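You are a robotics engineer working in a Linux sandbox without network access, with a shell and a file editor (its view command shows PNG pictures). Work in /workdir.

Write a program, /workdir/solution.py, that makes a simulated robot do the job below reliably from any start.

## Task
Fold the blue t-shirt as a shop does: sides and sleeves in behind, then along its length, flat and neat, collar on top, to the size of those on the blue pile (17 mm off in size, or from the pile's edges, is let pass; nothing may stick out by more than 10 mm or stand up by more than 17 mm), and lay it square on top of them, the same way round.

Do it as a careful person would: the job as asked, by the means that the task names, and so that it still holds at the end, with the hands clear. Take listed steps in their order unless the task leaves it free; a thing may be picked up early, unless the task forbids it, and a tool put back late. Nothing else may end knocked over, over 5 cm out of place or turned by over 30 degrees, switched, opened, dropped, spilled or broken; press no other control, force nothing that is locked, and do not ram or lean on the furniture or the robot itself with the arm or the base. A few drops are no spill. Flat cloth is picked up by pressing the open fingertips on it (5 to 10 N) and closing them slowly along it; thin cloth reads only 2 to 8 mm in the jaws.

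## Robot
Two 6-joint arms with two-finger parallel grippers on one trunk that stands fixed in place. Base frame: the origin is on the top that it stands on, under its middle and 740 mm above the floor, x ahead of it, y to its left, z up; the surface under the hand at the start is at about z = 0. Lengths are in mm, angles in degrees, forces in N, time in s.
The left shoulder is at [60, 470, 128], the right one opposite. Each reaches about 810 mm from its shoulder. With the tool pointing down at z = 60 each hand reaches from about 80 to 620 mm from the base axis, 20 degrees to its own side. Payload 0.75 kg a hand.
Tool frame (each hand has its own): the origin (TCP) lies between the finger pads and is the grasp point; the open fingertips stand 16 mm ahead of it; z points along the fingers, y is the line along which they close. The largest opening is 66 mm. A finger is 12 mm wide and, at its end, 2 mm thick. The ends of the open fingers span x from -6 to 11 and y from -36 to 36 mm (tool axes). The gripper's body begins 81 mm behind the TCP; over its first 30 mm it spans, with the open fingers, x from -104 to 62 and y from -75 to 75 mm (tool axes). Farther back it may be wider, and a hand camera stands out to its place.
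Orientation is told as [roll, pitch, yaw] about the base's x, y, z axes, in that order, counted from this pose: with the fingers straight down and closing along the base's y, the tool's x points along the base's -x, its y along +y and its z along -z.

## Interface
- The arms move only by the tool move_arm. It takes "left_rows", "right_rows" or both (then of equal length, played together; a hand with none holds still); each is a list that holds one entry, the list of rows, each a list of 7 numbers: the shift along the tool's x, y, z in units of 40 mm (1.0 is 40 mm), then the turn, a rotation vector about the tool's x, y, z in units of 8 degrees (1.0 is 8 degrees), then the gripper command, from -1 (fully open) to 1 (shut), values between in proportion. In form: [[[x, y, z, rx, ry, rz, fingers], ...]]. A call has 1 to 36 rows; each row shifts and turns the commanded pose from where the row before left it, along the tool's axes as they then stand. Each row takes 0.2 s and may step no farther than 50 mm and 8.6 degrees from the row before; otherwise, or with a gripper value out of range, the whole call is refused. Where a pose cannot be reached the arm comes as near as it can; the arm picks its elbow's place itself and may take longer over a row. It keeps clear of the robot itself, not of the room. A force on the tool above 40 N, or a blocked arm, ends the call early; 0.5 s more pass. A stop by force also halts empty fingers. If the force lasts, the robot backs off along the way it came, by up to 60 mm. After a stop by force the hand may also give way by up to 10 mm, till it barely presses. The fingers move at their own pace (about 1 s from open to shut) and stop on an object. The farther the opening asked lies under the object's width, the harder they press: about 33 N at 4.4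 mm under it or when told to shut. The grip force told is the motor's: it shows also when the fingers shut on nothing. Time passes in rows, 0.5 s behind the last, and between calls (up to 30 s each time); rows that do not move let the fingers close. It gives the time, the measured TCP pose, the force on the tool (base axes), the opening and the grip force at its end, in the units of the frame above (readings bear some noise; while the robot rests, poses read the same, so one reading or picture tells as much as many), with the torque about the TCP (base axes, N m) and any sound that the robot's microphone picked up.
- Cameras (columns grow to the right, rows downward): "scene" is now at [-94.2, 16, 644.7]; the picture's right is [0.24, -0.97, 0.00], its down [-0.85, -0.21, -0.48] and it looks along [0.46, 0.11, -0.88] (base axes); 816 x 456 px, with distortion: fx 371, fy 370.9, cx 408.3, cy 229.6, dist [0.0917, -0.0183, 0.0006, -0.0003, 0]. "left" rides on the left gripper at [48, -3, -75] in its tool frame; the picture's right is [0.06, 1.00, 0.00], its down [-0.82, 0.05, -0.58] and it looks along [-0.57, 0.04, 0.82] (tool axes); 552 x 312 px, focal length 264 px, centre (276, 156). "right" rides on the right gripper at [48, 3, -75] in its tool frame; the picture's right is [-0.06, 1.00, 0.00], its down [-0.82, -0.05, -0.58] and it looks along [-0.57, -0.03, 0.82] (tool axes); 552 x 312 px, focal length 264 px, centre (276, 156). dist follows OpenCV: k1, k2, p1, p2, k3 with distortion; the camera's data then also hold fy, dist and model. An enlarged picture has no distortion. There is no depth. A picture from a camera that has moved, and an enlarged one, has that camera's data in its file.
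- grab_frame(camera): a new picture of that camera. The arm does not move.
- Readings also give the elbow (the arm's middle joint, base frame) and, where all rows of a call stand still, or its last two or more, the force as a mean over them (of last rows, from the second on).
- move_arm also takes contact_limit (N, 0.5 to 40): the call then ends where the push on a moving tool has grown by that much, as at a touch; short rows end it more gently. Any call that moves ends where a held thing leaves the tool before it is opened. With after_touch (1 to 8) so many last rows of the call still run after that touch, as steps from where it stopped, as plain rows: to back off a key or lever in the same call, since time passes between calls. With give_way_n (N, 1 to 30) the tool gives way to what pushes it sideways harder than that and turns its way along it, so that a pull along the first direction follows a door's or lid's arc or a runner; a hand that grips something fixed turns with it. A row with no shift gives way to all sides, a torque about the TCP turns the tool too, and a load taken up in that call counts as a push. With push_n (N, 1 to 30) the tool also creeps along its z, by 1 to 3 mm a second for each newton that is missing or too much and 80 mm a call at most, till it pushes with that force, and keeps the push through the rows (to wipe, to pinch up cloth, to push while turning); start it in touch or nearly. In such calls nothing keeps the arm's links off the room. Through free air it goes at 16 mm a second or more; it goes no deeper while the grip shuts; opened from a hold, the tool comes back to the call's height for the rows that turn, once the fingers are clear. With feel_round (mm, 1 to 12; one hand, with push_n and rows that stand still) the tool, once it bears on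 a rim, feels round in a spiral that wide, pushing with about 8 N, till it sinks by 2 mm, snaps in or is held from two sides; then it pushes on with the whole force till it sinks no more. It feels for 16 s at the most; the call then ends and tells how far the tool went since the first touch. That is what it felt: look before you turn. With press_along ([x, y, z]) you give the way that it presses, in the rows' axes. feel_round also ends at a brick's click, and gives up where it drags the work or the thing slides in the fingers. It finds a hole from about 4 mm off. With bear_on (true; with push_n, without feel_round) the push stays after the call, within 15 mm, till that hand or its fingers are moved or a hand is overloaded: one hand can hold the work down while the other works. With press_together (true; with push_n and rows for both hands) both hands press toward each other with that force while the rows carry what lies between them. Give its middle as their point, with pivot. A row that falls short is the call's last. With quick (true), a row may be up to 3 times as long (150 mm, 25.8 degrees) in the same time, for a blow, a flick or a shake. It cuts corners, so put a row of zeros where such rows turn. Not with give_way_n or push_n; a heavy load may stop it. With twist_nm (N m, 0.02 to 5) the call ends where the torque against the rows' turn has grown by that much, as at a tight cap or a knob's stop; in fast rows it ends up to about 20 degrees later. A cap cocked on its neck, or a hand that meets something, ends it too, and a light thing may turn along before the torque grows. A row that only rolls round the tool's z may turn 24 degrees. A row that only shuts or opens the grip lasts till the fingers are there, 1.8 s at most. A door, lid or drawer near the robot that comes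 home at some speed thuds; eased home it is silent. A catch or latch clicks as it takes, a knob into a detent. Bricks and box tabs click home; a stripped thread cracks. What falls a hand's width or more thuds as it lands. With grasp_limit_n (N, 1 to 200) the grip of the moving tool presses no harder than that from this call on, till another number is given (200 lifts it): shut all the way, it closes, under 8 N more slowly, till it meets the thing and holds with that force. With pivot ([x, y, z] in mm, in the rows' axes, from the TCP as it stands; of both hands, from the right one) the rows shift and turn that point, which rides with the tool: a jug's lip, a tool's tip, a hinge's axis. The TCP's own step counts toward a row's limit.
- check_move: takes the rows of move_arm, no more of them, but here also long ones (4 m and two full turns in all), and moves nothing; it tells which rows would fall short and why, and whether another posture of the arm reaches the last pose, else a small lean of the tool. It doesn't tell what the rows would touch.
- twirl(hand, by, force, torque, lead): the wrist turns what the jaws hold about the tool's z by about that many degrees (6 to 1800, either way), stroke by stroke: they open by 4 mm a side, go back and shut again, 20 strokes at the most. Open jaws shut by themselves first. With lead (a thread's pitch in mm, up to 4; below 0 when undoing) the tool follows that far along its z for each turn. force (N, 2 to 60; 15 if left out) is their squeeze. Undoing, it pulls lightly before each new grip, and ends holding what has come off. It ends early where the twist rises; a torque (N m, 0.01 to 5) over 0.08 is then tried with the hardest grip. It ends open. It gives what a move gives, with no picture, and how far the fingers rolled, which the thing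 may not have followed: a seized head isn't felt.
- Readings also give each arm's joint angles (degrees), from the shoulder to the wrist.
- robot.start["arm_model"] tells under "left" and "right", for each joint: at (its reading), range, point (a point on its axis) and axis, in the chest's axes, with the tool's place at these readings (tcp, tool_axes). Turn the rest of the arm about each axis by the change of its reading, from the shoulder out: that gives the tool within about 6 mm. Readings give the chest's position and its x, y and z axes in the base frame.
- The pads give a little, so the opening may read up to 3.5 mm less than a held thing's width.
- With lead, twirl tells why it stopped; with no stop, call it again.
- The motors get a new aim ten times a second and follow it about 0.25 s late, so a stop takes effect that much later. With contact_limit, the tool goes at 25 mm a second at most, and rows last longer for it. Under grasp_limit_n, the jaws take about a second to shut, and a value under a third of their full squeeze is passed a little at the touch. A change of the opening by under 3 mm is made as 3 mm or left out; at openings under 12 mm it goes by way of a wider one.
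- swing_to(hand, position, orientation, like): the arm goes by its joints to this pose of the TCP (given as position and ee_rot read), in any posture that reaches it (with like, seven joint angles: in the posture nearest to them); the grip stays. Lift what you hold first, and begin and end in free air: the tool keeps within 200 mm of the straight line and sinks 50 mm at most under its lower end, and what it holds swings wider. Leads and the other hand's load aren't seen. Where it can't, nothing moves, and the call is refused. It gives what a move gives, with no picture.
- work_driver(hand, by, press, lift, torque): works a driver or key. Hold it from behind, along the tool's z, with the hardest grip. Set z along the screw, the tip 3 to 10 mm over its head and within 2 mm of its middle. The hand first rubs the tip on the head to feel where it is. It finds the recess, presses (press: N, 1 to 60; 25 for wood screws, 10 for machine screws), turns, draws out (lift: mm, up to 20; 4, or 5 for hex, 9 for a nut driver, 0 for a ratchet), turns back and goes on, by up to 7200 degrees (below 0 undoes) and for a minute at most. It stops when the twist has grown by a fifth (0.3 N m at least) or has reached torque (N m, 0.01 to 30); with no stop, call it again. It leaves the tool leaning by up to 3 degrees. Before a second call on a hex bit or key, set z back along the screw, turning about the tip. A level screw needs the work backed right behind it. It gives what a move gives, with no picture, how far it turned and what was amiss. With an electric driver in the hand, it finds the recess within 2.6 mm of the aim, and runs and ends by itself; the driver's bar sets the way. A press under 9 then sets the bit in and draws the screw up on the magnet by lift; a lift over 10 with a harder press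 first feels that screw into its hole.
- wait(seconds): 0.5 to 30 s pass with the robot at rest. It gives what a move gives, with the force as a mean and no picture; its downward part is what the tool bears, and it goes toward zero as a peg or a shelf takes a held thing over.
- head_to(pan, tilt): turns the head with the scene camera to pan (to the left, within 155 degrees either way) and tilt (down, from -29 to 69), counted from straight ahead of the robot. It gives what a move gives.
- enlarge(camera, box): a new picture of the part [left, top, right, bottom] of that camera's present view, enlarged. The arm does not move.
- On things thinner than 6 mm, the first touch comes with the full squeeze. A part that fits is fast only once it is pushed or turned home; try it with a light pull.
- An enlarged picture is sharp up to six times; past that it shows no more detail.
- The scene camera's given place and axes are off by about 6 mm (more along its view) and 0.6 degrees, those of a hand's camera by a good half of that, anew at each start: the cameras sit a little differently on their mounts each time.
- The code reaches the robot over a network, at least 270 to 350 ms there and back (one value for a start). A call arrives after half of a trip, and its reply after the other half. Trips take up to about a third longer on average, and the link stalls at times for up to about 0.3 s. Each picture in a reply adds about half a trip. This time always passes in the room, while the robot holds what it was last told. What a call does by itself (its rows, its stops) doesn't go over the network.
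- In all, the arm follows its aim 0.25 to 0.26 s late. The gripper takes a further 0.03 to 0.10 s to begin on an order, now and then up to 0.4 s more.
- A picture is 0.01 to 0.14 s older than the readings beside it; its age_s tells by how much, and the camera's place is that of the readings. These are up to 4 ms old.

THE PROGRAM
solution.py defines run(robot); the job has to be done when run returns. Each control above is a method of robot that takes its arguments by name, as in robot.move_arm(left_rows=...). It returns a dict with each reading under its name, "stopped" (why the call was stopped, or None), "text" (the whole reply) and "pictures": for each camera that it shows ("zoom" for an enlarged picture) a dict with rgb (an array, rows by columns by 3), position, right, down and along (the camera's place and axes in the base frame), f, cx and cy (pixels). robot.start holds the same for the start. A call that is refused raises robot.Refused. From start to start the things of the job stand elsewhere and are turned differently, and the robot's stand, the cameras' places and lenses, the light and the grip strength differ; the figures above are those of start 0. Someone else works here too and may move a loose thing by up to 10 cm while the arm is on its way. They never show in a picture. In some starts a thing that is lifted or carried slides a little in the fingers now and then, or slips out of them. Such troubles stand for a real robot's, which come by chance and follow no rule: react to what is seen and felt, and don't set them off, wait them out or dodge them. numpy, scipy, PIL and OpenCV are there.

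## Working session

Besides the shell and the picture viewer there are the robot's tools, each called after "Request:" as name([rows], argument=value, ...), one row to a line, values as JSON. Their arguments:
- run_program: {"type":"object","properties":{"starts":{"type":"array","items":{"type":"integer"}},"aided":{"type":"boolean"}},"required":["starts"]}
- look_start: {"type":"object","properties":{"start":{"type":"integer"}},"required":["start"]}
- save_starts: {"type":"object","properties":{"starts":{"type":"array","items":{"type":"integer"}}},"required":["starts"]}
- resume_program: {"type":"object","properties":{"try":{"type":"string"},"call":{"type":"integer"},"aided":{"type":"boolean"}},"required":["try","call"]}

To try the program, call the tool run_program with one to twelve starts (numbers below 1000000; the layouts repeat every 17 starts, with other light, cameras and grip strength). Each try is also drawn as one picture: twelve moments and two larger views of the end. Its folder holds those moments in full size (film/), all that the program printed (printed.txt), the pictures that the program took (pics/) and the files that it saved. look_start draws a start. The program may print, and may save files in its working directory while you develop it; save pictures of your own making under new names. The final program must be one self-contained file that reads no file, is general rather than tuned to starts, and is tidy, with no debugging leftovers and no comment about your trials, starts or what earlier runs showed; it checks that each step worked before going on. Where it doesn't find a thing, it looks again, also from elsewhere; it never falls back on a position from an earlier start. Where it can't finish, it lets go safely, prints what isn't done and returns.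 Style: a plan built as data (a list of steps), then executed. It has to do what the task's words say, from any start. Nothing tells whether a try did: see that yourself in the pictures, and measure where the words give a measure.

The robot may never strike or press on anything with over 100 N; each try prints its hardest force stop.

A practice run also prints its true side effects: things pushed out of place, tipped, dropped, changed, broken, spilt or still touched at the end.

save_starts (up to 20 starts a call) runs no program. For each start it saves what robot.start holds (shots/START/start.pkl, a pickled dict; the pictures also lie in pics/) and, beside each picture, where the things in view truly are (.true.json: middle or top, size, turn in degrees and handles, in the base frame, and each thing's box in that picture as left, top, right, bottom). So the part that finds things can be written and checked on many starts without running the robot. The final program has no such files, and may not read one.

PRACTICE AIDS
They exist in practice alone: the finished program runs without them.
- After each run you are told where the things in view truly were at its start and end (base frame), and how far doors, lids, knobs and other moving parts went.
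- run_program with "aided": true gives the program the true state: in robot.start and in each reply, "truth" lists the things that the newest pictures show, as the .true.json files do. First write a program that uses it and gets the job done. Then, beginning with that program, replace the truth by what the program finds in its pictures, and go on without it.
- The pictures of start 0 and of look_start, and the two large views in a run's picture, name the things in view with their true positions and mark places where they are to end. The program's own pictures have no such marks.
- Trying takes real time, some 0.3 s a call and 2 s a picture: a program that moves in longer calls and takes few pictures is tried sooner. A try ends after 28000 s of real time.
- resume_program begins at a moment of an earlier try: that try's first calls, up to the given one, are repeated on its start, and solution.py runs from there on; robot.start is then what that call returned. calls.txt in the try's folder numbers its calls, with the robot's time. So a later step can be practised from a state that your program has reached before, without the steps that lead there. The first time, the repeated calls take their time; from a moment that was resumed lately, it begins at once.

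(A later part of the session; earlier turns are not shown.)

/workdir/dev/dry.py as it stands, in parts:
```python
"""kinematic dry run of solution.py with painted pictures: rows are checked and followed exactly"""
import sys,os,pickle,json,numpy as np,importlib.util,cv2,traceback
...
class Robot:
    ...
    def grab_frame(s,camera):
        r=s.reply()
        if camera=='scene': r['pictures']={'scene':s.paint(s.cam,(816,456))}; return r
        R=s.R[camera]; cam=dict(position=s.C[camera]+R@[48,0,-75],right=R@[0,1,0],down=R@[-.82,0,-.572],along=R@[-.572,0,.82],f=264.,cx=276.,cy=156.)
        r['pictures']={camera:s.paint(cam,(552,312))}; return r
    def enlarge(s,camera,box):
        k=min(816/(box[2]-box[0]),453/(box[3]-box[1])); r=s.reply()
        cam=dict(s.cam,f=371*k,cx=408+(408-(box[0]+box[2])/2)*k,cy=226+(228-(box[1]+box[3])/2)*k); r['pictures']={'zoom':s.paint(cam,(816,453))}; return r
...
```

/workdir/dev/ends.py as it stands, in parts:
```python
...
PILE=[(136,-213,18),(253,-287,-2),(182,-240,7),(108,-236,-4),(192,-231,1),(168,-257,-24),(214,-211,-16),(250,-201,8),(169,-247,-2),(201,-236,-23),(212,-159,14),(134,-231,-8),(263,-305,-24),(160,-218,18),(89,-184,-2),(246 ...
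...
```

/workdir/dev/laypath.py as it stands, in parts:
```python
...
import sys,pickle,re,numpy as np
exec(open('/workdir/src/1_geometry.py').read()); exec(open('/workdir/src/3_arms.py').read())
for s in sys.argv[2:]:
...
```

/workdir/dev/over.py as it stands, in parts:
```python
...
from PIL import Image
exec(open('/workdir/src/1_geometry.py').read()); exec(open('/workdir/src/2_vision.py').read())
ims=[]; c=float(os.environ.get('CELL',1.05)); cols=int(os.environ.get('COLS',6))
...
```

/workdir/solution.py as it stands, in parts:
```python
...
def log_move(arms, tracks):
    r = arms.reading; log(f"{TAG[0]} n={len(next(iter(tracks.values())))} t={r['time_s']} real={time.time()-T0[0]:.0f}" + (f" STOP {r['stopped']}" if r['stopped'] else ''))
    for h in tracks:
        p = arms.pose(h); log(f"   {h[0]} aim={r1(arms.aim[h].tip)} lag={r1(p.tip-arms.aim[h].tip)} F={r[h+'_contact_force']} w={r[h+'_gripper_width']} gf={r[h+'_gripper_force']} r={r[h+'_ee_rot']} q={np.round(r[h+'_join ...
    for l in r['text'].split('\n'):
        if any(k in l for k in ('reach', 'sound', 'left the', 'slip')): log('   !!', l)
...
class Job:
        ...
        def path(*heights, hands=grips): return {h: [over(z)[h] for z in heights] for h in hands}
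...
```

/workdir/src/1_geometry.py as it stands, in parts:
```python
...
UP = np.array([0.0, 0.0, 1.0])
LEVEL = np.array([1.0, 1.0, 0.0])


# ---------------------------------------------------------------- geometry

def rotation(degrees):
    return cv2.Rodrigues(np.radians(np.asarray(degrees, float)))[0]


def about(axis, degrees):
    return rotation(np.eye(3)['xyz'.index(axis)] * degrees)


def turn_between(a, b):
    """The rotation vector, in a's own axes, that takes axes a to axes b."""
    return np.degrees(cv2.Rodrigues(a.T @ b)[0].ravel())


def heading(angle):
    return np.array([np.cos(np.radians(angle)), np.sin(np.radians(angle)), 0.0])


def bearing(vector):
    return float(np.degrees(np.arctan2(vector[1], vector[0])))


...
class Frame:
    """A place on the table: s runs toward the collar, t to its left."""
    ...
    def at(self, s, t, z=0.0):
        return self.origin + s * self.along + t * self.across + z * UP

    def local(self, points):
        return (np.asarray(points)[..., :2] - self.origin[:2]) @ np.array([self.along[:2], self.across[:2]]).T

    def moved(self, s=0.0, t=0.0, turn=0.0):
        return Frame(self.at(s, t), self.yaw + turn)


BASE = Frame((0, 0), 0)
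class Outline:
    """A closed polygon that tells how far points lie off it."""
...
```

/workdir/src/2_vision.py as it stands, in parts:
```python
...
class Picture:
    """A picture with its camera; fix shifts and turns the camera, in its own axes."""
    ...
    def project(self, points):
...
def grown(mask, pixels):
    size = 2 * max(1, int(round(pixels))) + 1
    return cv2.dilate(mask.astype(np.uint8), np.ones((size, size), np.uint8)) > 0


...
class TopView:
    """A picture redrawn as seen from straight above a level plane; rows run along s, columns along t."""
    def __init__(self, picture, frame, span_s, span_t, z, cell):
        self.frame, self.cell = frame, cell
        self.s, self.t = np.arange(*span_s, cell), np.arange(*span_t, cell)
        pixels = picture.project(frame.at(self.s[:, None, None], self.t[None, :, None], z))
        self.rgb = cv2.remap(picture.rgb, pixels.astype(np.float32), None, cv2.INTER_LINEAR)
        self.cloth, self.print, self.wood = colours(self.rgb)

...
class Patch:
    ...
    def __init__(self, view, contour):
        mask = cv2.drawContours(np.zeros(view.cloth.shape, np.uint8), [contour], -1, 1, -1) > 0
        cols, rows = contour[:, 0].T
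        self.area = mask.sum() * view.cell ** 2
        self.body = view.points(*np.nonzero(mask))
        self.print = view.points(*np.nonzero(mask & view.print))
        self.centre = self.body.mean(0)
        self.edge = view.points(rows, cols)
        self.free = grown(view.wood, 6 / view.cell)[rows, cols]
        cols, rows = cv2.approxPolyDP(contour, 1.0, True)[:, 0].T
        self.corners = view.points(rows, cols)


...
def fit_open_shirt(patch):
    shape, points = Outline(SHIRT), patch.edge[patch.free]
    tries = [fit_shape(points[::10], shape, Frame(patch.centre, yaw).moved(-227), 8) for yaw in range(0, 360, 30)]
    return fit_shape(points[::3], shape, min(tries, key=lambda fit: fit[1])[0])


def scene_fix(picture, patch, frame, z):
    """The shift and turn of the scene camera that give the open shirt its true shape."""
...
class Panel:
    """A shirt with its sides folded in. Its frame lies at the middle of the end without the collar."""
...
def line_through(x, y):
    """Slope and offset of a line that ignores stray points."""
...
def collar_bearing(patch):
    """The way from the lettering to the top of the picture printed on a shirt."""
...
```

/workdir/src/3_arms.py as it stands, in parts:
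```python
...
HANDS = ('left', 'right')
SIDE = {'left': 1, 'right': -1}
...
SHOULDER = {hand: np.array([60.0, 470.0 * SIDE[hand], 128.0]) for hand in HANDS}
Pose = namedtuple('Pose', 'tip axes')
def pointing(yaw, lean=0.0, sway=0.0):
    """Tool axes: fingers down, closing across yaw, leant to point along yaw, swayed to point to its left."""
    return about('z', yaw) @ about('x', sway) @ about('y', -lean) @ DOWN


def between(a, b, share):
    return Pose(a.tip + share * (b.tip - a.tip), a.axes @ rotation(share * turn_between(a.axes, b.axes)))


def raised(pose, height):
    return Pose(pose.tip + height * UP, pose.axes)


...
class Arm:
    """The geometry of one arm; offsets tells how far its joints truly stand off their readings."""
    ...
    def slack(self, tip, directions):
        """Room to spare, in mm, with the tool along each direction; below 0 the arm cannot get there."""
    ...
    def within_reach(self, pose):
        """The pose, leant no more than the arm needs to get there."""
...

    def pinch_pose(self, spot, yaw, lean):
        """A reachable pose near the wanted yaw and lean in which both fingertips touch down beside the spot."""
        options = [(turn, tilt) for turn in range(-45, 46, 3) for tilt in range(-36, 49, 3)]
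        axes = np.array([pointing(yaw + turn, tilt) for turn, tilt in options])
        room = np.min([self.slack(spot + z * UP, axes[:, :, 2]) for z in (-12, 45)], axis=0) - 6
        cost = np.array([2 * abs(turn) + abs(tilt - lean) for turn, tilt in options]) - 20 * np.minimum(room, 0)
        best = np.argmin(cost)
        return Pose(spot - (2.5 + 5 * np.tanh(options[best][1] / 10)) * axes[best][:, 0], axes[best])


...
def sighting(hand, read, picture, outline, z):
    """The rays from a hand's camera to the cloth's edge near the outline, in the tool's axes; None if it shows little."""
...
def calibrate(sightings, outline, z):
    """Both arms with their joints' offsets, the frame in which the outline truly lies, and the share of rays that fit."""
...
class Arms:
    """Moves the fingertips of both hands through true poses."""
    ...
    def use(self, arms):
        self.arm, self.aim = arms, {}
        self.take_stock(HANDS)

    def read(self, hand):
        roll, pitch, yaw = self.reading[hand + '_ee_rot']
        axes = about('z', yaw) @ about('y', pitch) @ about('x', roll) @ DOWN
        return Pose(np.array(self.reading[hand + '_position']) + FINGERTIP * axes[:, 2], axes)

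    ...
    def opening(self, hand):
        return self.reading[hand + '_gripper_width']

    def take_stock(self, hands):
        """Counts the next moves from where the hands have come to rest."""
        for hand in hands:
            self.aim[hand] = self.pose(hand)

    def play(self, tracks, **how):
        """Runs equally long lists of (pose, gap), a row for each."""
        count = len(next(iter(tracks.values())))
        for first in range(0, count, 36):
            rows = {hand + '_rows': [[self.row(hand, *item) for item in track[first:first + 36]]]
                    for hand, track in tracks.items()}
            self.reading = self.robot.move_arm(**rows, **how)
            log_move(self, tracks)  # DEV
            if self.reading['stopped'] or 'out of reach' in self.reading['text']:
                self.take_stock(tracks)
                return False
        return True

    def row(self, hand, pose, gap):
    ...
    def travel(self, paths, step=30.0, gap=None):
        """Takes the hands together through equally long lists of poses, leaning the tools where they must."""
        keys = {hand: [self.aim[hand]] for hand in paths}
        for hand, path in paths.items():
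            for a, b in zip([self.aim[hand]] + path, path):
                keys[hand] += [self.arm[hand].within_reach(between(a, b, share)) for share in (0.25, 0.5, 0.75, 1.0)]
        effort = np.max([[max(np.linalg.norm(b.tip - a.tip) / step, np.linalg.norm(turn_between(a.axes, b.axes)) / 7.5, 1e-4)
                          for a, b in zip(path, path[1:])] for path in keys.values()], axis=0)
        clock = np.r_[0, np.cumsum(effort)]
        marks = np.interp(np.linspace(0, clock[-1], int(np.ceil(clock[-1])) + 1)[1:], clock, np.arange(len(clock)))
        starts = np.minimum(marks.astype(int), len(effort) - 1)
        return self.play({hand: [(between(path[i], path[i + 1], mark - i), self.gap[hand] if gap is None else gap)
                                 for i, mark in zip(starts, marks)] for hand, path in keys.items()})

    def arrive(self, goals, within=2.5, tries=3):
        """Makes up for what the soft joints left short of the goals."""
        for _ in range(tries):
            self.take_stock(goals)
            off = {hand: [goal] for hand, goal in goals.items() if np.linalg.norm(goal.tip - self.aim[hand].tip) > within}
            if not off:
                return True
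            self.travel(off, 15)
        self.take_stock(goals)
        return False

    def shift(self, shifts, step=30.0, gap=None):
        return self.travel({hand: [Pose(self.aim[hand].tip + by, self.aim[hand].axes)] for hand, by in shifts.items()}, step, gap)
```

```bash
cd /workdir; mkdir -p dev/src_v21; cp src/*.py dev/src_v21/; rm src/5_*.py; 
python3 - <<'EOF'
import re
p='/workdir/src/2_vision.py'; s=open(p).read()
s=s.replace("""        self.frame, self.cell = frame, cell
""","""        self.frame, self.cell, self.window = frame, cell, (frame, span_s, span_t, z, cell)
""")
s=s.replace("""        cols, rows = contour[:, 0].T
        self.area""","""        cols, rows = contour[:, 0].T
        self.window, self.inside = view.window, ~grown(~mask, 4 / view.cell)
        self.area""")
open(p,'w').write(s)
p='/workdir/src/3_arms.py'; s=open(p).read()
s=s.replace("""            log_move(self, tracks)  # DEV
            if self.reading['stopped'] or 'out of reach' in self.reading['text']:
                self.take_stock(tracks)
                return False
        return True
""","""            stopped = self.reading['stopped']
            if stopped or 'out of reach' in self.reading['text']:
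                self.take_stock(tracks)
                require(not stopped or 'left the tool' in stopped, stopped)
                return
""")
s=s.replace("        return self.play({hand: [(between","        self.play({hand: [(between").replace("""                                 for i, mark in zip(starts, marks)]""","""                          for i, mark in zip(starts, marks)]""")
s=s.replace("""            if not off:
                return True
            self.travel(off, 15)
        self.take_stock(goals)
        return False
""","""            if not off:
                return
            self.travel(off, 15)
        self.take_stock(goals)

    def follow(self, paths, step, within):
        self.travel(paths, step)
        self.arrive({hand: self.arm[hand].within_reach(path[-1]) for hand, path in paths.items()}, within)
""").replace("def arrive(self, goals, within=2.5, tries=3):","def arrive(self, goals, within, tries=2):")
s=s[:s.index("    def shift(self")]+'''    def set_gap(self, hands, gap, grasp_limit_n=200):
        self.play({hand: [(self.aim[hand], gap)] for hand in hands}, grasp_limit_n=grasp_limit_n)
'''
s=s.replace('''def raised(pose, height):
    return Pose(pose.tip + height * UP, pose.axes)
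''','''def shifted(pose, by):
    return Pose(pose.tip + by, pose.axes)


def raised(pose, height):
    return shifted(pose, height * UP)
''')
s=s.replace('''    def pinch_pose(self''','''    def strain(self, pose):
        """By how many degrees the tool has to lean away from the pose; more where even that does not get it there."""
        best = self.within_reach(pose)
        short = max(0.0, -self.slack(best.tip, best.axes[None, :, 2])[0])
        return float(np.linalg.norm(turn_between(pose.axes, best.axes)) + 2 * short)

    def pinch_pose(self''')
open(p,'w').write(s)
p='/workdir/src/1_geometry.py'; s=open(p).read()
s=s.replace('''LEVEL = np.array([1.0, 1.0, 0.0])
''','''LEVEL = np.array([1.0, 1.0, 0.0])


class Trouble(Exception):
    """A step has not worked."""


def require(condition, trouble):
    if not condition:
        raise Trouble(trouble)
''')
open(p,'w').write(s)
EOF
cat > src/4_job.py <<'EOF'


# ---------------------------------------------------------------- skills

TABLE = (-140, 670), (-520, 560)

# Where a hand's camera looks at the open shirt from: s, t, turn, lean, sway, distance.
VIEWS = [(170, -60, -60, 10, -20, 150), (330, -70, -20, -20, 15, 260), (330, 70, 30, 20, 20, 140),
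         (170, 70, 65, -10, -15, 270), (250, 0, 50, 25, -25, 200), (300, 0, 0, 0, 0, 290),
         (200, 0, -35, 25, 25, 230), (330, 0, -65, -5, 0, 130)]


class Worker:
    """Seeing, and handling cloth."""

    def __init__(self, robot):
        self.robot, self.arms = robot, Arms(robot)
        self.scene, self.zoom, self.fix = robot.start['pictures']['scene'], None, np.zeros(6)
        self.holding = set()

    def turn_head(self, pan, tilt):
        self.robot.head_to(pan=pan, tilt=tilt)
        self.scene = self.robot.grab_frame(camera='scene')['pictures']['scene']
        return TopView(Picture(self.scene, self.fix), BASE, *TABLE, 2, 2)

    def look(self, frame, span_s, span_t, z, cell=1.0):
        """A new, enlarged view of a part of the top."""
        corners = Picture(self.scene).project(np.array([frame.at(s, t, z) for s in span_s for t in span_t]))
        size = self.scene['rgb'].shape[1::-1]
        box = np.r_[np.clip(corners.min(0) - 8, 0, size), np.clip(corners.max(0) + 8, 0, size)]
        self.zoom = self.robot.enlarge(camera='scene', box=[int(v) for v in box])['pictures']['zoom']
        return TopView(Picture(self.zoom, self.fix), frame, span_s, span_t, z, cell)

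    def find(self, place, *window):
        """The piece of blue cloth nearest to a place, in a new view."""
        patches = self.look(*window).patches()
        require(patches, 'no blue cloth is seen where it should be')
        return min(patches, key=lambda patch: np.linalg.norm(patch.centre - place[:2]))

    def has_moved(self, patch):
        view = self.look(*patch.window)
        return (view.wood & patch.inside).sum() * view.cell ** 2 > 900

    def park(self, hands=HANDS):
        aim = self.arms.aim
        self.arms.travel({hand: [raised(aim[hand], max(0, 140 - aim[hand].tip[2])),
                                 Pose(np.array([340.0, 440 * SIDE[hand], 220]), pointing(-90 * SIDE[hand]))]
                          for hand in hands}, 45)

    def sightings(self, hand, shirt, outline):
        seen = []
        for s, t, turn, lean, sway, distance in VIEWS:
            spot = shirt.at(s, t)
            axes = pointing(bearing(spot - SHOULDER[hand]) + turn, lean, sway)
            tip = np.maximum(spot - axes @ (-0.35, 0, 0.94) * distance, (150, -1000, 110))
            self.arms.travel({hand: [Pose(tip, axes)]}, 45)
            picture = Picture(self.robot.grab_frame(camera=hand)['pictures'][hand])
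            seen.append(sighting(hand, self.arms.read(hand), picture, outline, 2))
        self.arms.take_stock([hand])
        self.park([hand])
        return [view for view in seen if view]

    def hover(self, grips, gap):
        self.arms.travel({hand: [raised(grip, 110), raised(grip, 40)] for hand, grip in grips.items()}, 45, gap)
        self.arms.take_stock(grips)

    def press(self, grips, gap, force):
        """Presses the open fingertips on what lies under them; gives the setting that keeps up the push."""
        arms = self.arms
        arms.follow({hand: [raised(grip, 10)] for hand, grip in grips.items()}, 10, 3)
        down = np.mean([-grip.axes[2] for grip in grips.values()], axis=0)
        push = dict(push_n=force, press_along=[float(v) for v in down / np.linalg.norm(down)])
        for rows in (9, 4, 4, 4):
            before = {hand: arms.pose(hand).tip[2] for hand in grips}
            arms.play({hand: [(arms.aim[hand], gap)] * rows for hand in grips}, **push)
            if all(before[hand] - arms.pose(hand).tip[2] < 0.8 for hand in grips):
                break
        return push

    def gather(self, grips, gap, force, to):
        """Closes the pressing fingertips along the cloth; gives where they stood on it."""
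        arms = self.arms
        push = self.press(grips, gap, force)
        spots = {hand: arms.pose(hand).tip for hand in grips}
        gaps = np.linspace(gap, to, int((gap - to) / 15) + 2)[1:]
        arms.play({hand: [(arms.aim[hand], width) for width in gaps] for hand in grips}, **push)
        if to == 0:
            arms.set_gap(grips, 0, grasp_limit_n=24)
        arms.take_stock(grips)
        return spots

    def pinch(self, grips, gap, force, thickness):
        """Pinches up the cloth, anew with a hand that got less than thickness; gives where the hands hold it."""
        arms, grips, spots = self.arms, dict(grips), {}
        for extra, aside in ((0, 5), (2, -10), (4, 0)):
            self.holding |= set(grips)
            spots.update(self.gather(grips, gap, force + extra, 0))
            grips = {hand: shifted(grip, aside * grip.axes[:, 0] * LEVEL)
                     for hand, grip in grips.items() if arms.opening(hand) < thickness}
            if not grips:
                return spots
            self.release(grips, 20)
            arms.travel({hand: [raised(grip, 40)] for hand, grip in grips.items()}, 10, gap)
            arms.take_stock(grips)
        raise Trouble('the fingers do not get hold of the cloth')

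    def carry(self, paths, step=30.0, within=3.0):
        self.arms.follow(paths, step, within)
        require(all(self.arms.opening(hand) > 1.2 for hand in self.holding), 'the cloth has slipped out of the fingers')

    def release(self, hands, gap, ways=(50 * UP,)):
        arms = self.arms
        arms.set_gap(hands, gap)
        self.holding -= set(hands)
        arms.travel({hand: [shifted(arms.aim[hand], way) for way in ways] for hand in hands}, 20)
        arms.take_stock(hands)

    def let_go(self):
        """Sets down whatever the hands hold and takes them out of the way."""
        arms = self.arms
        arms.take_stock(HANDS)
        if self.holding:
            arms.travel({hand: [raised(arms.aim[hand], min(0, 70 - arms.aim[hand].tip[2]))] for hand in self.holding}, 20)
            self.release(list(self.holding), 40)
        self.park()
EOF
cat > src/5_steps.py <<'EOF'


# ---------------------------------------------------------------- the job

HEAD_POSES = [(0, 64), (-14, 60), (14, 60), (0, 52)]
PILE_TOP = 42.0

# The sides are folded here. The left hand holds the collar end of the shirt's right fold, the right hand its hem end.
WORK = Frame((125, 12), 0)
STATION = {'left': 399.0, 'right': 24.0}
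WIDTH = {'left': 176.0, 'right': 154.0}
GRIP_TO_FOLD = 16.0
# Ways of the left and the right hand as (t, z): the shirt is hung up, and its far side laid down under its middle.
HANG_UP = [((40, 220), (40, 220)), ((-30, 366), (-30, 366)), ((-28, 366), (-64, 366))]
LAY_UNDER = [((2, 336), (-34, 336)), ((80, 258), (44, 258)), ((191, 173), (153, 149))]

# The fold across is gathered into a ridge that takes up RIDGE of cloth on either side, the sleeves' corners too.
TOP_HALF, RIDGE = 228.0, 60.0
LEAN = {'left': 48.0, 'right': 39.0}
SPREAD = 41.0
# The ridge's way over the pile as (s, height): the loose ends touch down at the far edge and are drawn straight.
LAY_DOWN = np.array([(124, 160), (66, 102), (6, 78), (-28, 34), (-48, 21)], float)
EASY = 30.0


class Job(Worker):
    """The steps; each raises Trouble unless it has worked."""

    def __init__(self, robot):
        super().__init__(robot)
        self.shirt = self.shirt_patch = self.pile = self.pile_patch = self.strip = None
        self.station, self.grip_axes, self.offset = {}, {}, {}

    def survey(self):
        self.park()
        for pan, tilt in HEAD_POSES:
            patches = self.turn_head(pan, tilt).patches()
            if len(patches) >= 2:
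                self.shirt, miss = fit_open_shirt(patches[0])
                self.pile = Frame(patches[1].centre, 0)
                if miss < 9:
                    return
        raise Trouble('no open shirt is seen beside a pile')

    def measure_shirt(self):
        self.shirt_patch = self.find(self.shirt.at(230, 0), self.shirt, (-30, 480), (-290, 290), 2, 1.5)
        self.shirt, miss = fit_open_shirt(self.shirt_patch)
        require(miss < 7, 'the shirt does not lie open where it was seen')

    def measure_pile(self):
        for _ in range(3):
            last = self.pile
            self.pile_patch = self.find(last.origin, Frame(last.origin, 0), (-200, 180), (-180, 200), PILE_TOP - 10)
            require(len(self.pile_patch.print) > 500, 'the print on the pile is not seen')
            top = Panel(self.pile_patch, collar_bearing(self.pile_patch))
            self.pile = top.frame.moved(top.length / 2, 3)
            if np.linalg.norm(self.pile.origin - last.origin) < 30:
                break
        require(200 < top.length < 245 and 165 < top.width < 200, 'the pile is not seen whole')

    def tune(self):
        """Finds how far the arms and the scene camera truly stand off their readings."""
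        self.fix = np.zeros(6)
        self.measure_shirt()
        self.fix = scene_fix(Picture(self.zoom), self.shirt_patch, self.shirt, 2)
        self.measure_shirt()
        outline = Outline(self.shirt_patch.corners)
        seen = [view for hand in HANDS for view in self.sightings(hand, self.shirt, outline)]
        require(not self.has_moved(self.shirt_patch), 'the shirt was moved')
        require(len(seen) >= 10, "the hands' cameras see too little of the shirt")
        arms, frame, share = calibrate(seen, outline, 2)
        require(share > 0.7, "the cameras do not agree on the shirt's outline")
        self.arms.use(arms)
        given, fixed = Picture(self.scene), Picture(self.scene, self.fix)
        self.fix = np.r_[(frame.at(*fixed.position) - given.position) @ given.axes,
                         turn_between(given.axes, about('z', frame.yaw) @ fixed.axes)]

    def pinch_side(self):
        self.measure_shirt()
        arm, shirt = self.arms.arm, self.shirt
        spot = {hand: shirt.at(STATION[hand], SIDE[hand] - WIDTH[hand] / 2, 2) for hand in HANDS}
        grips = {'left': arm['left'].pinch_pose(spot['left'], shirt.yaw, 0),
                 'right': arm['right'].pinch_pose(spot['right'], shirt.yaw + 180, 15)}
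        self.arms.travel({'left': [Pose(shirt.at(404, 60, 170), pointing(shirt.yaw))],
                          'right': [Pose(np.array([260.0, -80, 190]), pointing(120))]}, 45, 42)
        self.hover(grips, 42)
        require(not self.has_moved(self.shirt_patch), 'the shirt was moved')
        spots = self.pinch(grips, 42, 6, 2.0)
        self.station = {'left': shirt.local(spots['left'])[0] - 4, 'right': shirt.local(spots['right'])[0]}
        self.grip_axes = {hand: about('z', WORK.yaw - shirt.yaw) @ grips[hand].axes for hand in HANDS}

    def carry_side(self, way, step=30.0, within=3.0):
        self.carry({hand: [Pose(WORK.at(self.station[hand], *key[i]), self.grip_axes[hand]) for key in way]
                    for i, hand in enumerate(HANDS)}, step, within)

    def far_fold(self):
        """Where the fold opposite each hand lies."""
        patches = self.look(WORK, (-30, 480), (-40, 260), 5).patches(4000)
        edge = WORK.local(np.vstack([np.empty((0, 2))] + [patch.edge[patch.free] for patch in patches]))
        edge = edge[(edge[:, 1] > 110) & (edge[:, 0] > 30) & (edge[:, 0] < 390)]
        require(len(edge) > 40, 'the far fold is not seen')
        slope, offset = line_through(*edge.T)
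        return offset + slope * np.array([STATION[hand] for hand in HANDS])

    def fold_sides(self):
        """Lays the hanging shirt down over its own sides, and rolls it back to mend its width."""
        self.carry_side(HANG_UP, 35, 6)
        self.carry_side(LAY_UNDER)
        self.carry_side([[(12, 12)] * 2], 25)
        fold = self.far_fold()
        near = np.array([WORK.local(self.arms.pose(hand).tip)[1] for hand in HANDS])
        excess = fold - near + GRIP_TO_FOLD - [WIDTH[hand] for hand in HANDS]
        if abs(excess.mean()) >= 3:
            excess = np.clip((excess + excess.mean()) / 2, -10, 20)
            self.carry_side([np.c_[fold - 20, fold - near - 12], np.c_[fold + excess, fold - near + 8 - excess]], 30, 4)
            self.carry_side([np.c_[near + 2 * excess, (12, 12)]], 25)
        self.release(HANDS, 22)
        self.park()

    def measure_strip(self):
        middle = WORK.moved(0, 88)
        for span in (190, 300):
            self.strip = Panel(self.find(middle.at(225, 0), middle, (-60, 500), (-span, span), 4), middle.yaw)
            if 420 < self.strip.length < 470 and 145 < self.strip.width < 200:
                return
        raise Trouble('the shirt does not lie in a strip as wide as the pile')

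    def pinch_fold(self):
        """Gathers the cloth twice, so that the ridge is tall and holds all layers."""
        self.measure_strip()
        arms, strip = self.arms, self.strip.frame
        fold = min(self.strip.length, 447) - TOP_HALF
        grips = {hand: arms.arm[hand].pinch_pose(strip.at(fold, SIDE[hand] * (SPREAD + 1), 8), strip.yaw - 90 * SIDE[hand],
                                                 LEAN[hand]) for hand in HANDS}
        self.hover(grips, 66)
        require(not self.has_moved(self.strip.patch), 'the shirt was moved')
        spots = self.gather(grips, 66, 6, 12)
        drift = np.mean([(arms.aim[hand].tip - spots[hand]) @ strip.along for hand in HANDS]) * strip.along
        grips = {hand: shifted(grip, drift) for hand, grip in grips.items()}
        arms.follow({hand: [raised(grip, 32)] for hand, grip in grips.items()}, 12, 10)
        arms.set_gap(HANDS, 66)
        arms.take_stock(HANDS)
        held = {hand: strip.local(spot - drift) for hand, spot in self.pinch(grips, 66, 8, 4.0).items()}
        self.offset = {hand: held[hand][1] + 6 * SIDE[hand] for hand in HANDS}
        self.shortfall = np.mean([held[hand][0] for hand in HANDS]) - fold
        self.fold = fold + self.shortfall

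    def ridge_pose(self, hand, frame, s, z):
        t = self.offset.get(hand, SPREAD * SIDE[hand])
        return Pose(frame.at(s, t, z), pointing(frame.yaw - 90 * SIDE[hand], LEAN[hand]))

    def carry_ridge(self, hands, frame, way, step=30.0, within=4.0):
        self.carry({hand: [self.ridge_pose(hand, frame, s, z) for s, z in way] for hand in hands}, step, within)

    def bring_to_pile(self):
        for _ in range(3):
            self.carry_ridge(HANDS, self.strip.frame, [(self.fold, 245)], 30, 6)
            self.measure_pile()
            self.carry_ridge(HANDS, self.pile.moved(0, 5), [(LAY_DOWN[0, 0], PILE_TOP + 195)])
            if not self.has_moved(self.pile_patch):
                return
        raise Trouble('the pile keeps moving')

    def lay_down(self):
        """Both hands draw the ridge back as far as the left one easily can; the right one goes on alone."""
        place = self.pile.moved(self.shortfall, 5)
        keys = np.arange(len(LAY_DOWN))
        marks = np.arange(0, keys[-1] + 0.01, 0.125)
        way = np.c_[np.interp(marks, keys, LAY_DOWN[:, 0]), np.interp(marks, keys, LAY_DOWN[:, 1]) + PILE_TOP]
        strain = np.array([self.arms.arm['left'].strain(self.ridge_pose('left', place, *key)) for key in way])
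        last = np.flatnonzero(strain <= max(EASY, strain.min()))[-1]
        self.carry_ridge(HANDS, place, way[:last + 1], 22, 3)
        self.release(['left'], 34, [30 * UP - 60 * self.arms.aim['left'].axes[:, 2]])
        self.park(['left'])
        self.carry_ridge(['right'], place, way[last:], 15, 3)
        self.release(['right'], 30, [z * UP - s * place.along for s, z in ((12, 15), (45, 40), (45, 80))])
        self.park(['right'])

    def pat(self):
        arms, pile = self.arms, self.pile
        yaw = pile.yaw + (180 if pile.origin[0] < 175 else 0)
        spots = [pile.at(s, t * (-1) ** row, PILE_TOP + 5) for row, s in enumerate((-95, -52, -9, 34, 77)) for t in (-45, 45)]
        poses = [arms.arm['right'].pinch_pose(spot, yaw, 0) for spot in spots]
        arms.travel({'right': [raised(poses[0], 120), raised(poses[0], 60)]}, 45, 50)
        track = [arms.aim['right']]
        for pose in poses:
            last, over = track[-1], raised(pose, 60)
            rows = int(max(np.linalg.norm(over.tip - last.tip) / 40, np.linalg.norm(turn_between(last.axes, over.axes)) / 6)) + 1
            track += [between(last, over, (row + 1) / rows) for row in range(rows)]
            track += [raised(pose, height) for height in (60, 30, 12, 0, 0, 30, 60)]
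        arms.play({'right': [(pose, 50) for pose in track[1:]]})
        self.park(['right'])

    def inspect(self):
        self.look(self.pile, (-170, 230), (-170, 170), 55)


Step = namedtuple('Step', 'goal action restart')

PLAN = [
    Step('find the shirt and the pile', Job.survey, Job.survey),
    Step('tune arms and cameras on the open shirt', Job.tune, Job.survey),
    Step('measure the pile', Job.measure_pile, Job.survey),
    Step("pinch the line of the shirt's right fold", Job.pinch_side, Job.survey),
    Step('fold sides and sleeves in behind', Job.fold_sides, Job.survey),
    Step('pinch the line of the fold across', Job.pinch_fold, Job.pinch_fold),
    Step('lift it and bring it to the pile', Job.bring_to_pile, Job.pinch_fold),
    Step('lay it on the pile, collar on top', Job.lay_down, None),
    Step('pat it flat', Job.pat, Job.pat),
    Step('see that it lies square and neat', Job.inspect, None),
]


def run(robot):
    job, index, restarts = Job(robot), 0, 4
    while index < len(PLAN):
        step = PLAN[index]
        try:
            step.action(job)
            index += 1
        except (Trouble, robot.Refused) as trouble:
            print(f'Could not {step.goal}: {trouble}.')
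            job.let_go()
            if step.restart is None or restarts == 0:
                print('Not done: ' + '; '.join(left.goal for left in PLAN[index:]) + '.')
                return
            index, restarts = [other.action for other in PLAN].index(step.restart), restarts - 1
EOF
cat > src/9_dev.py <<'EOF'


# ================================================================ DEV ONLY
import time, pickle, inspect as _ins, base64, zlib
LOG = open('log.txt', 'w'); RAW = []; T0 = time.time(); NOTE = []; _run = run
def log(*a): print(*a, file=LOG, flush=True)
def r1(a): return np.round(a, 1).tolist()
def where(): return '/'.join(f.function for f in _ins.stack(0)[::-1] if hasattr(Job, f.function) or f.function in ('arrive', 'overhead'))
class Spy:
    def __init__(self, robot): self.robot, self.start, self.Refused = robot, robot.start, robot.Refused; RAW.append(('start', '', {}, {k: v for k, v in robot.start.items() if k != 'pictures'}))
    def __getattr__(self, name):
        def call(**kw):
            r = getattr(self.robot, name)(**kw); RAW.append((name, where(), kw, {k: v for k, v in r.items() if k != 'pictures'}))
            if name == 'move_arm':
                a = JOB[0].arms; old = a.reading; a.reading = r; log(f"{len(RAW)-1} {where()} t={r['time_s']}" + (f" STOP {r['stopped']}" if r['stopped'] else ''))
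                for h in HANDS:
                    if h + '_rows' in kw: log(f"   {h[0]} aim={r1(a.aim[h].tip)} lag={r1(a.pose(h).tip-a.aim[h].tip)} F={r[h+'_contact_force']} w={r[h+'_gripper_width']} r={r[h+'_ee_rot']}")
                RAW[-1][3]['tips'] = {h: a.pose(h).tip for h in HANDS}; a.reading = old
                for l in r['text'].split('\n'):
                    if any(k in l for k in ('reach', 'sound', 'left the', 'slip')): log('   !!', l)
            return r
        return call
JOB = []
def plain(v):
    if isinstance(v, Frame): return ('Frame', v.origin, v.yaw)
    if isinstance(v, Panel): return ('Panel', v.frame.origin, v.frame.yaw, v.length, v.base_width, v.taper)
    return v
def save(job, name):
    st = {k: plain(v) for k, v in job.__dict__.items() if k not in ('robot', 'arms', 'scene', 'zoom') and not k.endswith('_patch')}
    st['offsets'] = {h: job.arms.arm[h].offsets for h in HANDS}; st['gaps'] = job.arms.gap; st['call'] = len(RAW) - 1
    STATES[name] = st; log('STATE', name, st['call'], 'real', round(time.time() - T0)); pickle.dump(STATES, open('states.pkl', 'wb')); pickle.dump(job.fix, open('fix.pkl', 'wb'))
STATES = {}
def load(job, st):
    for k, v in st.items():
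        if isinstance(v, tuple) and v[0] == 'Frame': v = Frame(*v[1:])
        elif isinstance(v, tuple) and v[0] == 'Panel': p = Panel.__new__(Panel); p.frame = Frame(*v[1:3]); p.length, p.base_width, p.taper = v[3:]; v = p
        setattr(job, k, v)
    job.arms.use({h: Arm(h, st['offsets'][h]) for h in HANDS}); job.arms.gap = dict(st['gaps']); job.scene = job.robot.grab_frame(camera='scene')['pictures']['scene']
def overhead(j, name='over.pkl'):
    a, C = j.arms, j.pile; axes = pointing(bearing(C.origin - SHOULDER['right']) - 105, -40); spot = C.at(0, 0, 470) - axes @ (48, 0, -91)
    a.travel({'right': [Pose(C.at(40, 0, 260), pointing(C.yaw + 60)), Pose(spot, axes)]}, 45, 66)
    d = j.robot.grab_frame(camera='right')['pictures']['right']; read, true = a.read('right'), a.pose('right'); R = true.axes @ read.axes.T
    pickle.dump(dict(d, position=true.tip + R @ (np.array(d['position']) - read.tip), **{k: R @ np.array(d[k]) for k in ('right', 'down', 'along')}), open(name, 'wb'))
    j.park(['right']); j.robot.grab_frame(camera='scene')
_init = Job.__init__
def init(self, robot):
    _init(self, robot); JOB.append(self)
    if RESUME: load(self, pickle.loads(base64.b64decode(RESUME[1])))
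Job.__init__ = init
def watched(step):
    def action(job):
        save(job, step.action.__name__); step.action(job)
    return action
_release = Worker.release
def release(self, hands, *a):
    if 'lay_down' in where(): self.look(self.pile, (-170, 230), (-170, 170), 55)
    _release(self, hands, *a)
Worker.release = release
_pat = Job.pat
RESUME = None
def run(robot):
    global PLAN
    try:
        if RESUME: PLAN = PLAN[[s.action.__name__ for s in PLAN].index(RESUME[0]):]
        wrapped = {s.action: watched(s) for s in PLAN}; PLAN = [Step(s.goal, wrapped[s.action], wrapped.get(s.restart)) for s in PLAN]
        _run(Spy(robot)); j = JOB[0]
        if j.pile is not None and len(PLAN) > 1: save(j, 'end'); overhead(j)
    finally: pickle.dump(RAW, open('raw.pkl', 'wb'))
EOF
cat > build.sh <<'EOF'
# build.sh            -> final program;   build.sh dev [TRY STEP] -> with logging (and resuming before STEP of TRY)
cat src/1_geometry.py src/2_vision.py src/3_arms.py src/4_job.py src/5_steps.py > solution.py
[ -n "$1" ] && cat src/9_dev.py >> solution.py
[ -n "$2" ] && python3 - $2 $3 <<'PY'
import sys,pickle,base64
st=pickle.load(open(f'/workdir/runs/{sys.argv[1]}/states.pkl','rb'))[sys.argv[2]]
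open('/workdir/solution.py','a').write(f"\nRESUME = ({sys.argv[2]!r}, {base64.b64encode(pickle.dumps(st))!r})\n"); print('call',st['call'])
PY
[ -n "$1" ] && [ -f src/try.py ] && cat src/try.py >> solution.py
true
EOF
sh build.sh dev; python3 dev/dry.py 4 16 12 2>&1 | tail -30
```

```text
===== 4
===== 16
===== 12
   DRY WARN  left 14 [ 387. -247.  240.] [-62.  65.  13. -35.  21.  51. 607.]
   DRY WARN  left 15 [ 389. -271.  237.] [-64.  68.  13. -39.  10.  55. 621.]
   DRY WARN  left 16 [ 390. -295.  234.] [ -66.   70.   13. -138.    1.  154.  640.]
   DRY WARN  left 0 [ 390. -295.  213.] [-67.  72.  13. -70.   0.  87. 638.]
   DRY WARN  left 1 [ 387. -293.  196.] [-66.  73.  13. -97.   2. 114. 633.]
   DRY WARN  left 2 [ 375. -288.  184.] [-67.  73.  13. -38.   1.  56. 623.]
   DRY WARN  left 3 [ 366. -283.  174.] [-67.  74.  13. -45.   4.  62. 615.]
   DRY WARN  left 4 [ 360. -281.  170.] [-68.  73.  13.   3.   6.  16. 611.]
   DRY WARN  left 5 [ 355. -278.  164.] [-68.  72.  13. -18.  10.  37. 608.]
   DRY WARN  left 6 [ 350. -276.  159.] [-68.  69.  21. -30.   6.  49. 604.]
   DRY WARN  left 7 [ 345. -275.  155.] [-69.  67.  24.  14.   7.   7. 602.]
```

```bash
cd /workdir; cat > /tmp/n.py <<'EOF'
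import sys,numpy as np,time
sys.argv=sys.argv[:1]
exec(open('/workdir/dev/ends.py').read().split("if __name__")[0]); exec(open('/workdir/src/3_arms.py').read())
L=Arm('left'); R=Arm('right')
KEYS=[(118,160),(6,78),(-48,21)]
def strains(C): return [L.strain(Pose(C.at(s,46,42+z),pointing(C.yaw-90,48))) for s,z in KEYS]+[R.strain(Pose(C.at(-48,-36,63),pointing(C.yaw+90,39)))]
for k,P in enumerate(PILE):
    C=Frame(P[:2],P[2]); t0=time.time()
    opts=[Frame(C.origin+38*heading(b),C.yaw+d) for b in range(0,180,20) for d in (-20,-10,0,10,20)]
    best=min(opts,key=lambda F:sum(np.square(strains(F)[:3])*(1,1,.3)))
    print(k,P,np.round(strains(C)),'->',np.round(best.origin-C.origin)[:2],round(best.yaw-C.yaw),np.round(strains(best)),round(time.time()-t0,2))
EOF
python3 /tmp/n.py
```

```text
0 (136, -213, 18) [ 2. 31. 51.  5.] -> [36. 13.] -20 [ 0.  2. 16.  4.] 0.14
1 (253, -287, -2) [29.  4.  1.  0.] -> [19. 33.] 20 [ 2.  0. 13.  0.] 0.12
2 (182, -240, 7) [ 0. 10. 25.  6.] -> [29. 24.] -10 [3. 0. 6. 2.] 0.11
3 (108, -236, -4) [ 0. 21. 39. 20.] -> [29. 24.] -10 [ 4.  1. 16. 15.] 0.14
4 (192, -231, 1) [ 0.  2. 16.  6.] -> [-7. 37.] -10 [0. 0. 4. 4.] 0.1
5 (168, -257, -24) [32.  0.  0. 19.] -> [19. 33.] 20 [ 2.  0. 13.  7.] 0.12
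6 (214, -211, -16) [15.  0.  0.  4.] -> [19. 33.] 10 [0. 0. 0. 0.] 0.08
7 (250, -201, 8) [0. 0. 6. 0.] -> [38.  0.] 0 [0. 0. 0. 0.] 0.06
8 (169, -247, -2) [ 4.  6. 21. 14.] -> [-7. 37.] -10 [4. 0. 9. 8.] 0.12
9 (201, -236, -23) [29.  0.  0.  8.] -> [19. 33.] 20 [2. 0. 2. 0.] 0.11
10 (212, -159, 14) [ 0.  4. 19.  0.] -> [38.  0.] -20 [0. 0. 0. 0.] 0.08
11 (134, -231, -8) [ 3. 10. 25. 16.] -> [ 7. 37.] -10 [ 4.  0.  9. 16.] 0.13
12 (263, -305, -24) [143.  25.   9.  10.] -> [-19.  33.] 20 [24.  0.  0.  3.] 0.14
13 (160, -218, 18) [ 0. 25. 42.  2.] -> [36. 13.] -20 [ 0.  0. 10.  4.] 0.12
14 (89, -184, -2) [ 0. 25. 45. 18.] -> [36. 13.] -20 [ 1.  0.  7. 23.] 0.14
15 (246, -283, 27) [ 0. 16. 31.  0.] -> [-7. 37.] -20 [ 4.  0. 10.  0.] 0.11
16 (72, -223, 18) [ 18.  55. 106.  15.] -> [36. 13.] -20 [ 0. 21. 38. 14.] 0.15
```

```bash
cd /workdir; ls runs/020_start67 runs/020_start67/film; python3 -c "
from PIL import Image
im=Image.open('runs/020_start67/film.png'); print(im.size)
w,h=im.size; im.crop((0,int(h*0.62),w,h)).save('/tmp/t.png')"
```

```text
runs/020_start67:
calls.txt
film
film.png
fix.pkl
log.txt
over.pkl
pics
printed.txt
raw.pkl
solution.py

runs/020_start67/film:
00_0s.png
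01_12s.png
02_30s.png
03_49s.png
04_70s.png
05_89s.png
06_116s.png
07_139s.png
08_170s.png
09_194s.png
10_228s.png
11_241s.png
(1280, 1000)
```

View /tmp/t.png

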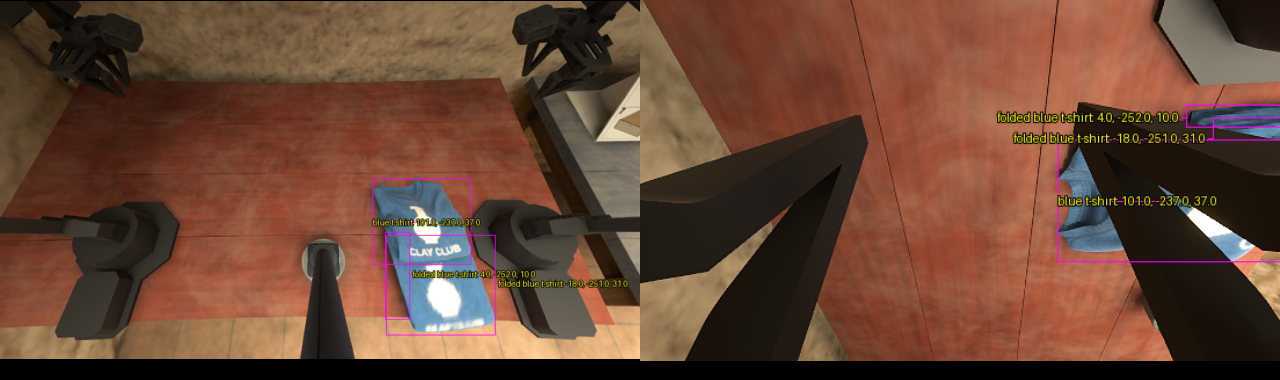

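```bash
cd /workdir; python3 - <<'EOF'
p='/workdir/src/5_steps.py'; s=open(p).read()
s=s.replace('''    def pinch_fold(self):''','''    def lay_strain(self, pile):
        first, last = (self.arms.arm['left'].strain(self.ridge_pose('left', pile, s, PILE_TOP + z)) for s, z in LAY_DOWN[[0, -1]])
        return max(first, 0.8 * last)

    def slide_pile(self, goal):
        """Presses the fingertips of both hands on the pile and slides it."""
        arms, pile = self.arms, self.pile
        near = min((-60, 60), key=lambda s: arms.arm['left'].strain(Pose(pile.at(s, 65, PILE_TOP), pointing(pile.yaw - 90, 30))))
        grips = {hand: arms.arm[hand].pinch_pose(pile.at(s, 65 * SIDE[hand], PILE_TOP), pile.yaw - 90 * SIDE[hand], 30)
                 for hand, s in zip(HANDS, (near, 60))}
        self.hover(grips, 30)
        push = self.press(grips, 30, 6)
        turn, tracks = about('z', goal.yaw - pile.yaw), {}
        for hand in HANDS:
            start = arms.aim[hand]
            end = Pose(goal.origin + turn @ (start.tip - pile.origin), turn @ start.axes)
            tracks[hand] = [(arms.arm[hand].within_reach(between(start, end, share)), 30) for share in np.linspace(0.1, 1, 10)]
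        arms.play(tracks, **push)
        arms.take_stock(HANDS)
        self.release(HANDS, 30)
        self.park()

    def ease_pile(self):
        """Draws the pile a little way toward the left arm if that could not lay the shirt on it."""
        self.measure_pile()
        self.home = home = self.home or self.pile
        options = [(Frame(home.origin + far * heading(way), home.yaw + turn), far + abs(turn))
                   for far in (0, 17, 33) for way in range(0, 150, 30) for turn in (-20, -10, 0, 10, 20)]
        goal = min(options, key=lambda option: max(self.lay_strain(option[0]), 16) + 0.15 * option[1])[0]
        for _ in range(2):
            print('PILE', r1(self.pile.origin[:2]), round(self.pile.yaw), round(self.lay_strain(self.pile)), 'goal', r1(goal.origin[:2]), round(goal.yaw), round(self.lay_strain(goal)))
            if self.lay_strain(self.pile) < self.lay_strain(goal) + 6:
                return
            self.slide_pile(goal)
            self.measure_pile()
        print('PILE', r1(self.pile.origin[:2]), round(self.pile.yaw), round(self.lay_strain(self.pile)))

    def pinch_fold(self):''').replace("self.pile = self.pile_patch = self.strip = None","self.pile = self.pile_patch = self.home = self.strip = None")
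s=s.replace("""    Step('pinch the line of the fold across'""","""    Step('bring the pile within reach of both arms', Job.ease_pile, Job.ease_pile),
    Step('pinch the line of the fold across'""")
open(p,'w').write(s)
EOF
echo "PLAN = [s for s in PLAN if s.action.__name__ in ('survey', 'ease_pile')]; overhead = lambda j: None" > src/try.py; sh build.sh dev; python3 dev/dry.py 0 1 3 5 12 14 16 2>&1 | tail -40
```

```text
===== 0
PILE [136.1, -210.3] 18 41 goal [153.1, -210.3] -2 18
PILE [136.2, -210.3] 18 41 goal [153.1, -210.3] -2 18
PILE [136.3, -210.3] 18 41
===== 1
PILE [254.8, -284.5] -2 31 goal [254.8, -284.5] 18 16
PILE [254.8, -284.5] -2 31 goal [254.8, -284.5] 18 16
PILE [254.7, -284.5] -2 31
===== 3
PILE [109.8, -233.6] -4 31 goal [124.5, -225.1] -14 17
PILE [109.9, -233.6] -4 31 goal [124.5, -225.1] -14 17
PILE [109.9, -233.6] -4 31
===== 5
PILE [170.0, -255.2] -24 34 goal [170.0, -255.2] -4 16
PILE [170.0, -255.2] -24 34 goal [170.0, -255.2] -4 16
PILE [170.0, -255.2] -24 34
===== 12
PILE [265.0, -303.2] -24 157 goal [248.5, -274.6] -4 29
PILE [264.9, -303.1] -24 156 goal [248.5, -274.6] -4 29
PILE [265.1, -303.2] -24 157
===== 14
PILE [92.4, -187.5] 0 37 goal [109.4, -187.5] -20 13
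PILE [92.2, -187.5] 0 37 goal [109.4, -187.5] -20 13
PILE [92.0, -187.5] 0 37
===== 16
PILE [72.2, -220.3] 18 83 goal [105.2, -220.3] -2 34
PILE [72.2, -220.3] 18 83 goal [105.2, -220.3] -2 34
PILE [72.2, -220.3] 18 83
```

Request:
run_program(starts=[12,16,3,5], aided=true)

```text
start 12: the program ran to its end; ended at 57 s after 28 calls; force stops 0; side effects: none; picture: runs/023_start12/film.png
truly, at the start (base frame, mm): blue t-shirt middle [271.0, 131.0, 2.0], its own corners (two of the hem, then the upper outer ends) [[1.0, 222.0, 2.0], [99.0, -96.0, 2.0], [455.0, -77.0, 3.0], [305.0, 405.0, 2.0]], the middle of its top edge [465.0, 190.0, 2.0], 100% lying open; folded blue t-shirt middle [263.0, -305.0, 31.0], turned -114.0 degrees; folded blue t-shirt middle [268.0, -311.0, 10.0], turned -117.0 degrees
truly, at the end (base frame, mm): blue t-shirt middle [271.0, 131.0, 2.0], its own corners (two of the hem, then the upper outer ends) [[1.0, 222.0, 2.0], [99.0, -96.0, 2.0], [455.0, -77.0, 3.0], [305.0, 405.0, 2.0]], the middle of its top edge [465.0, 190.0, 2.0], 100% lying open; folded blue t-shirt middle [254.0, -273.0, 31.0], turned -96.0 degrees; folded blue t-shirt middle [264.0, -290.0, 10.0], turned -100.0 degrees
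PILE [252.9, -299.9] -24 139 goal [236.4, -271.4] -4 25
PILE [252.2, -275.9] -11 43 goal [236.4, -271.4] -4 25
PILE [245.1, -270.8] -7 30

start 16: the program ran to its end; ended at 50 s after 24 calls; force stops 0; side effects: none; picture: runs/023_start16/film.png
truly, at the start (base frame, mm): blue t-shirt middle [248.0, 188.0, 2.0], its own corners (two of the hem, then the upper outer ends) [[-29.0, 258.0, 2.0], [94.0, -52.0, 2.0], [447.0, -4.0, 3.0], [261.0, 465.0, 3.0]], the middle of its top edge [436.0, 263.0, 2.0], 100% lying open; folded blue t-shirt middle [72.0, -223.0, 31.0], turned -72.0 degrees; folded blue t-shirt middle [85.0, -224.0, 10.0], turned -74.0 degrees
truly, at the end (base frame, mm): blue t-shirt middle [248.0, 188.0, 2.0], its own corners (two of the hem, then the upper outer ends) [[-29.0, 258.0, 2.0], [94.0, -52.0, 2.0], [447.0, -4.0, 3.0], [261.0, 465.0, 3.0]], the middle of its top edge [436.0, 263.0, 2.0], 100% lying open; folded blue t-shirt middle [77.0, -234.0, 31.0], turned -72.0 degrees; folded blue t-shirt middle [90.0, -232.0, 10.0], turned -75.0 degrees
PILE [73.3, -225.4] 19 85 goal [106.3, -225.4] -1 34
PILE [75.8, -229.8] 18 84 goal [106.3, -225.4] -1 34
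PILE [79.0, -235.2] 17 81

start 3: the program ran to its end; ended at 50 s after 24 calls; force stops 0; side effects: none; picture: runs/023_start3/film.png
truly, at the start (base frame, mm): blue t-shirt middle [299.0, 110.0, 2.0], its own corners (two of the hem, then the upper outer ends) [[81.0, 295.0, 2.0], [55.0, -37.0, 2.0], [394.0, -150.0, 3.0], [433.0, 353.0, 3.0]], the middle of its top edge [501.0, 95.0, 2.0], 100% lying open; folded blue t-shirt middle [108.0, -236.0, 31.0], turned -94.0 degrees; folded blue t-shirt middle [117.0, -249.0, 10.0], turned -97.0 degrees
truly, at the end (base frame, mm): blue t-shirt middle [299.0, 110.0, 2.0], its own corners (two of the hem, then the upper outer ends) [[81.0, 295.0, 2.0], [55.0, -37.0, 2.0], [394.0, -150.0, 3.0], [433.0, 353.0, 3.0]], the middle of its top edge [501.0, 95.0, 2.0], 100% lying open; folded blue t-shirt middle [121.0, -240.0, 31.0], turned -101.0 degrees; folded blue t-shirt middle [128.0, -253.0, 10.0], turned -103.0 degrees
PILE [113.1, -230.5] -4 30 goal [130.1, -230.5] -14 17
PILE [125.2, -232.6] -8 23 goal [130.1, -230.5] -14 17
PILE [125.7, -234.5] -10 21

start 5: the program ran to its end; ended at 50 s after 23 calls; force stops 0; side effects: none; picture: runs/023_start5/film.png
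truly, at the start (base frame, mm): blue t-shirt middle [277.0, 122.0, 2.0], its own corners (two of the hem, then the upper outer ends) [[9.0, 220.0, 2.0], [98.0, -101.0, 2.0], [455.0, -91.0, 3.0], [320.0, 395.0, 3.0]], the middle of its top edge [472.0, 176.0, 2.0], 100% lying open; folded blue t-shirt middle [168.0, -257.0, 31.0], turned -114.0 degrees; folded blue t-shirt middle [173.0, -264.0, 10.0], turned -117.0 degrees
truly, at the end (base frame, mm): blue t-shirt middle [277.0, 122.0, 2.0], its own corners (two of the hem, then the upper outer ends) [[9.0, 220.0, 2.0], [98.0, -101.0, 2.0], [455.0, -91.0, 3.0], [320.0, 395.0, 3.0]], the middle of its top edge [472.0, 176.0, 2.0], 100% lying open; folded blue t-shirt middle [174.0, -254.0, 31.0], turned -106.0 degrees; folded blue t-shirt middle [180.0, -264.0, 10.0], turned -109.0 degrees
PILE [165.9, -261.7] -24 36 goal [165.9, -261.7] -4 17
PILE [170.9, -258.3] -15 24 goal [165.9, -261.7] -4 17
PILE [171.0, -258.2] -15 24
```

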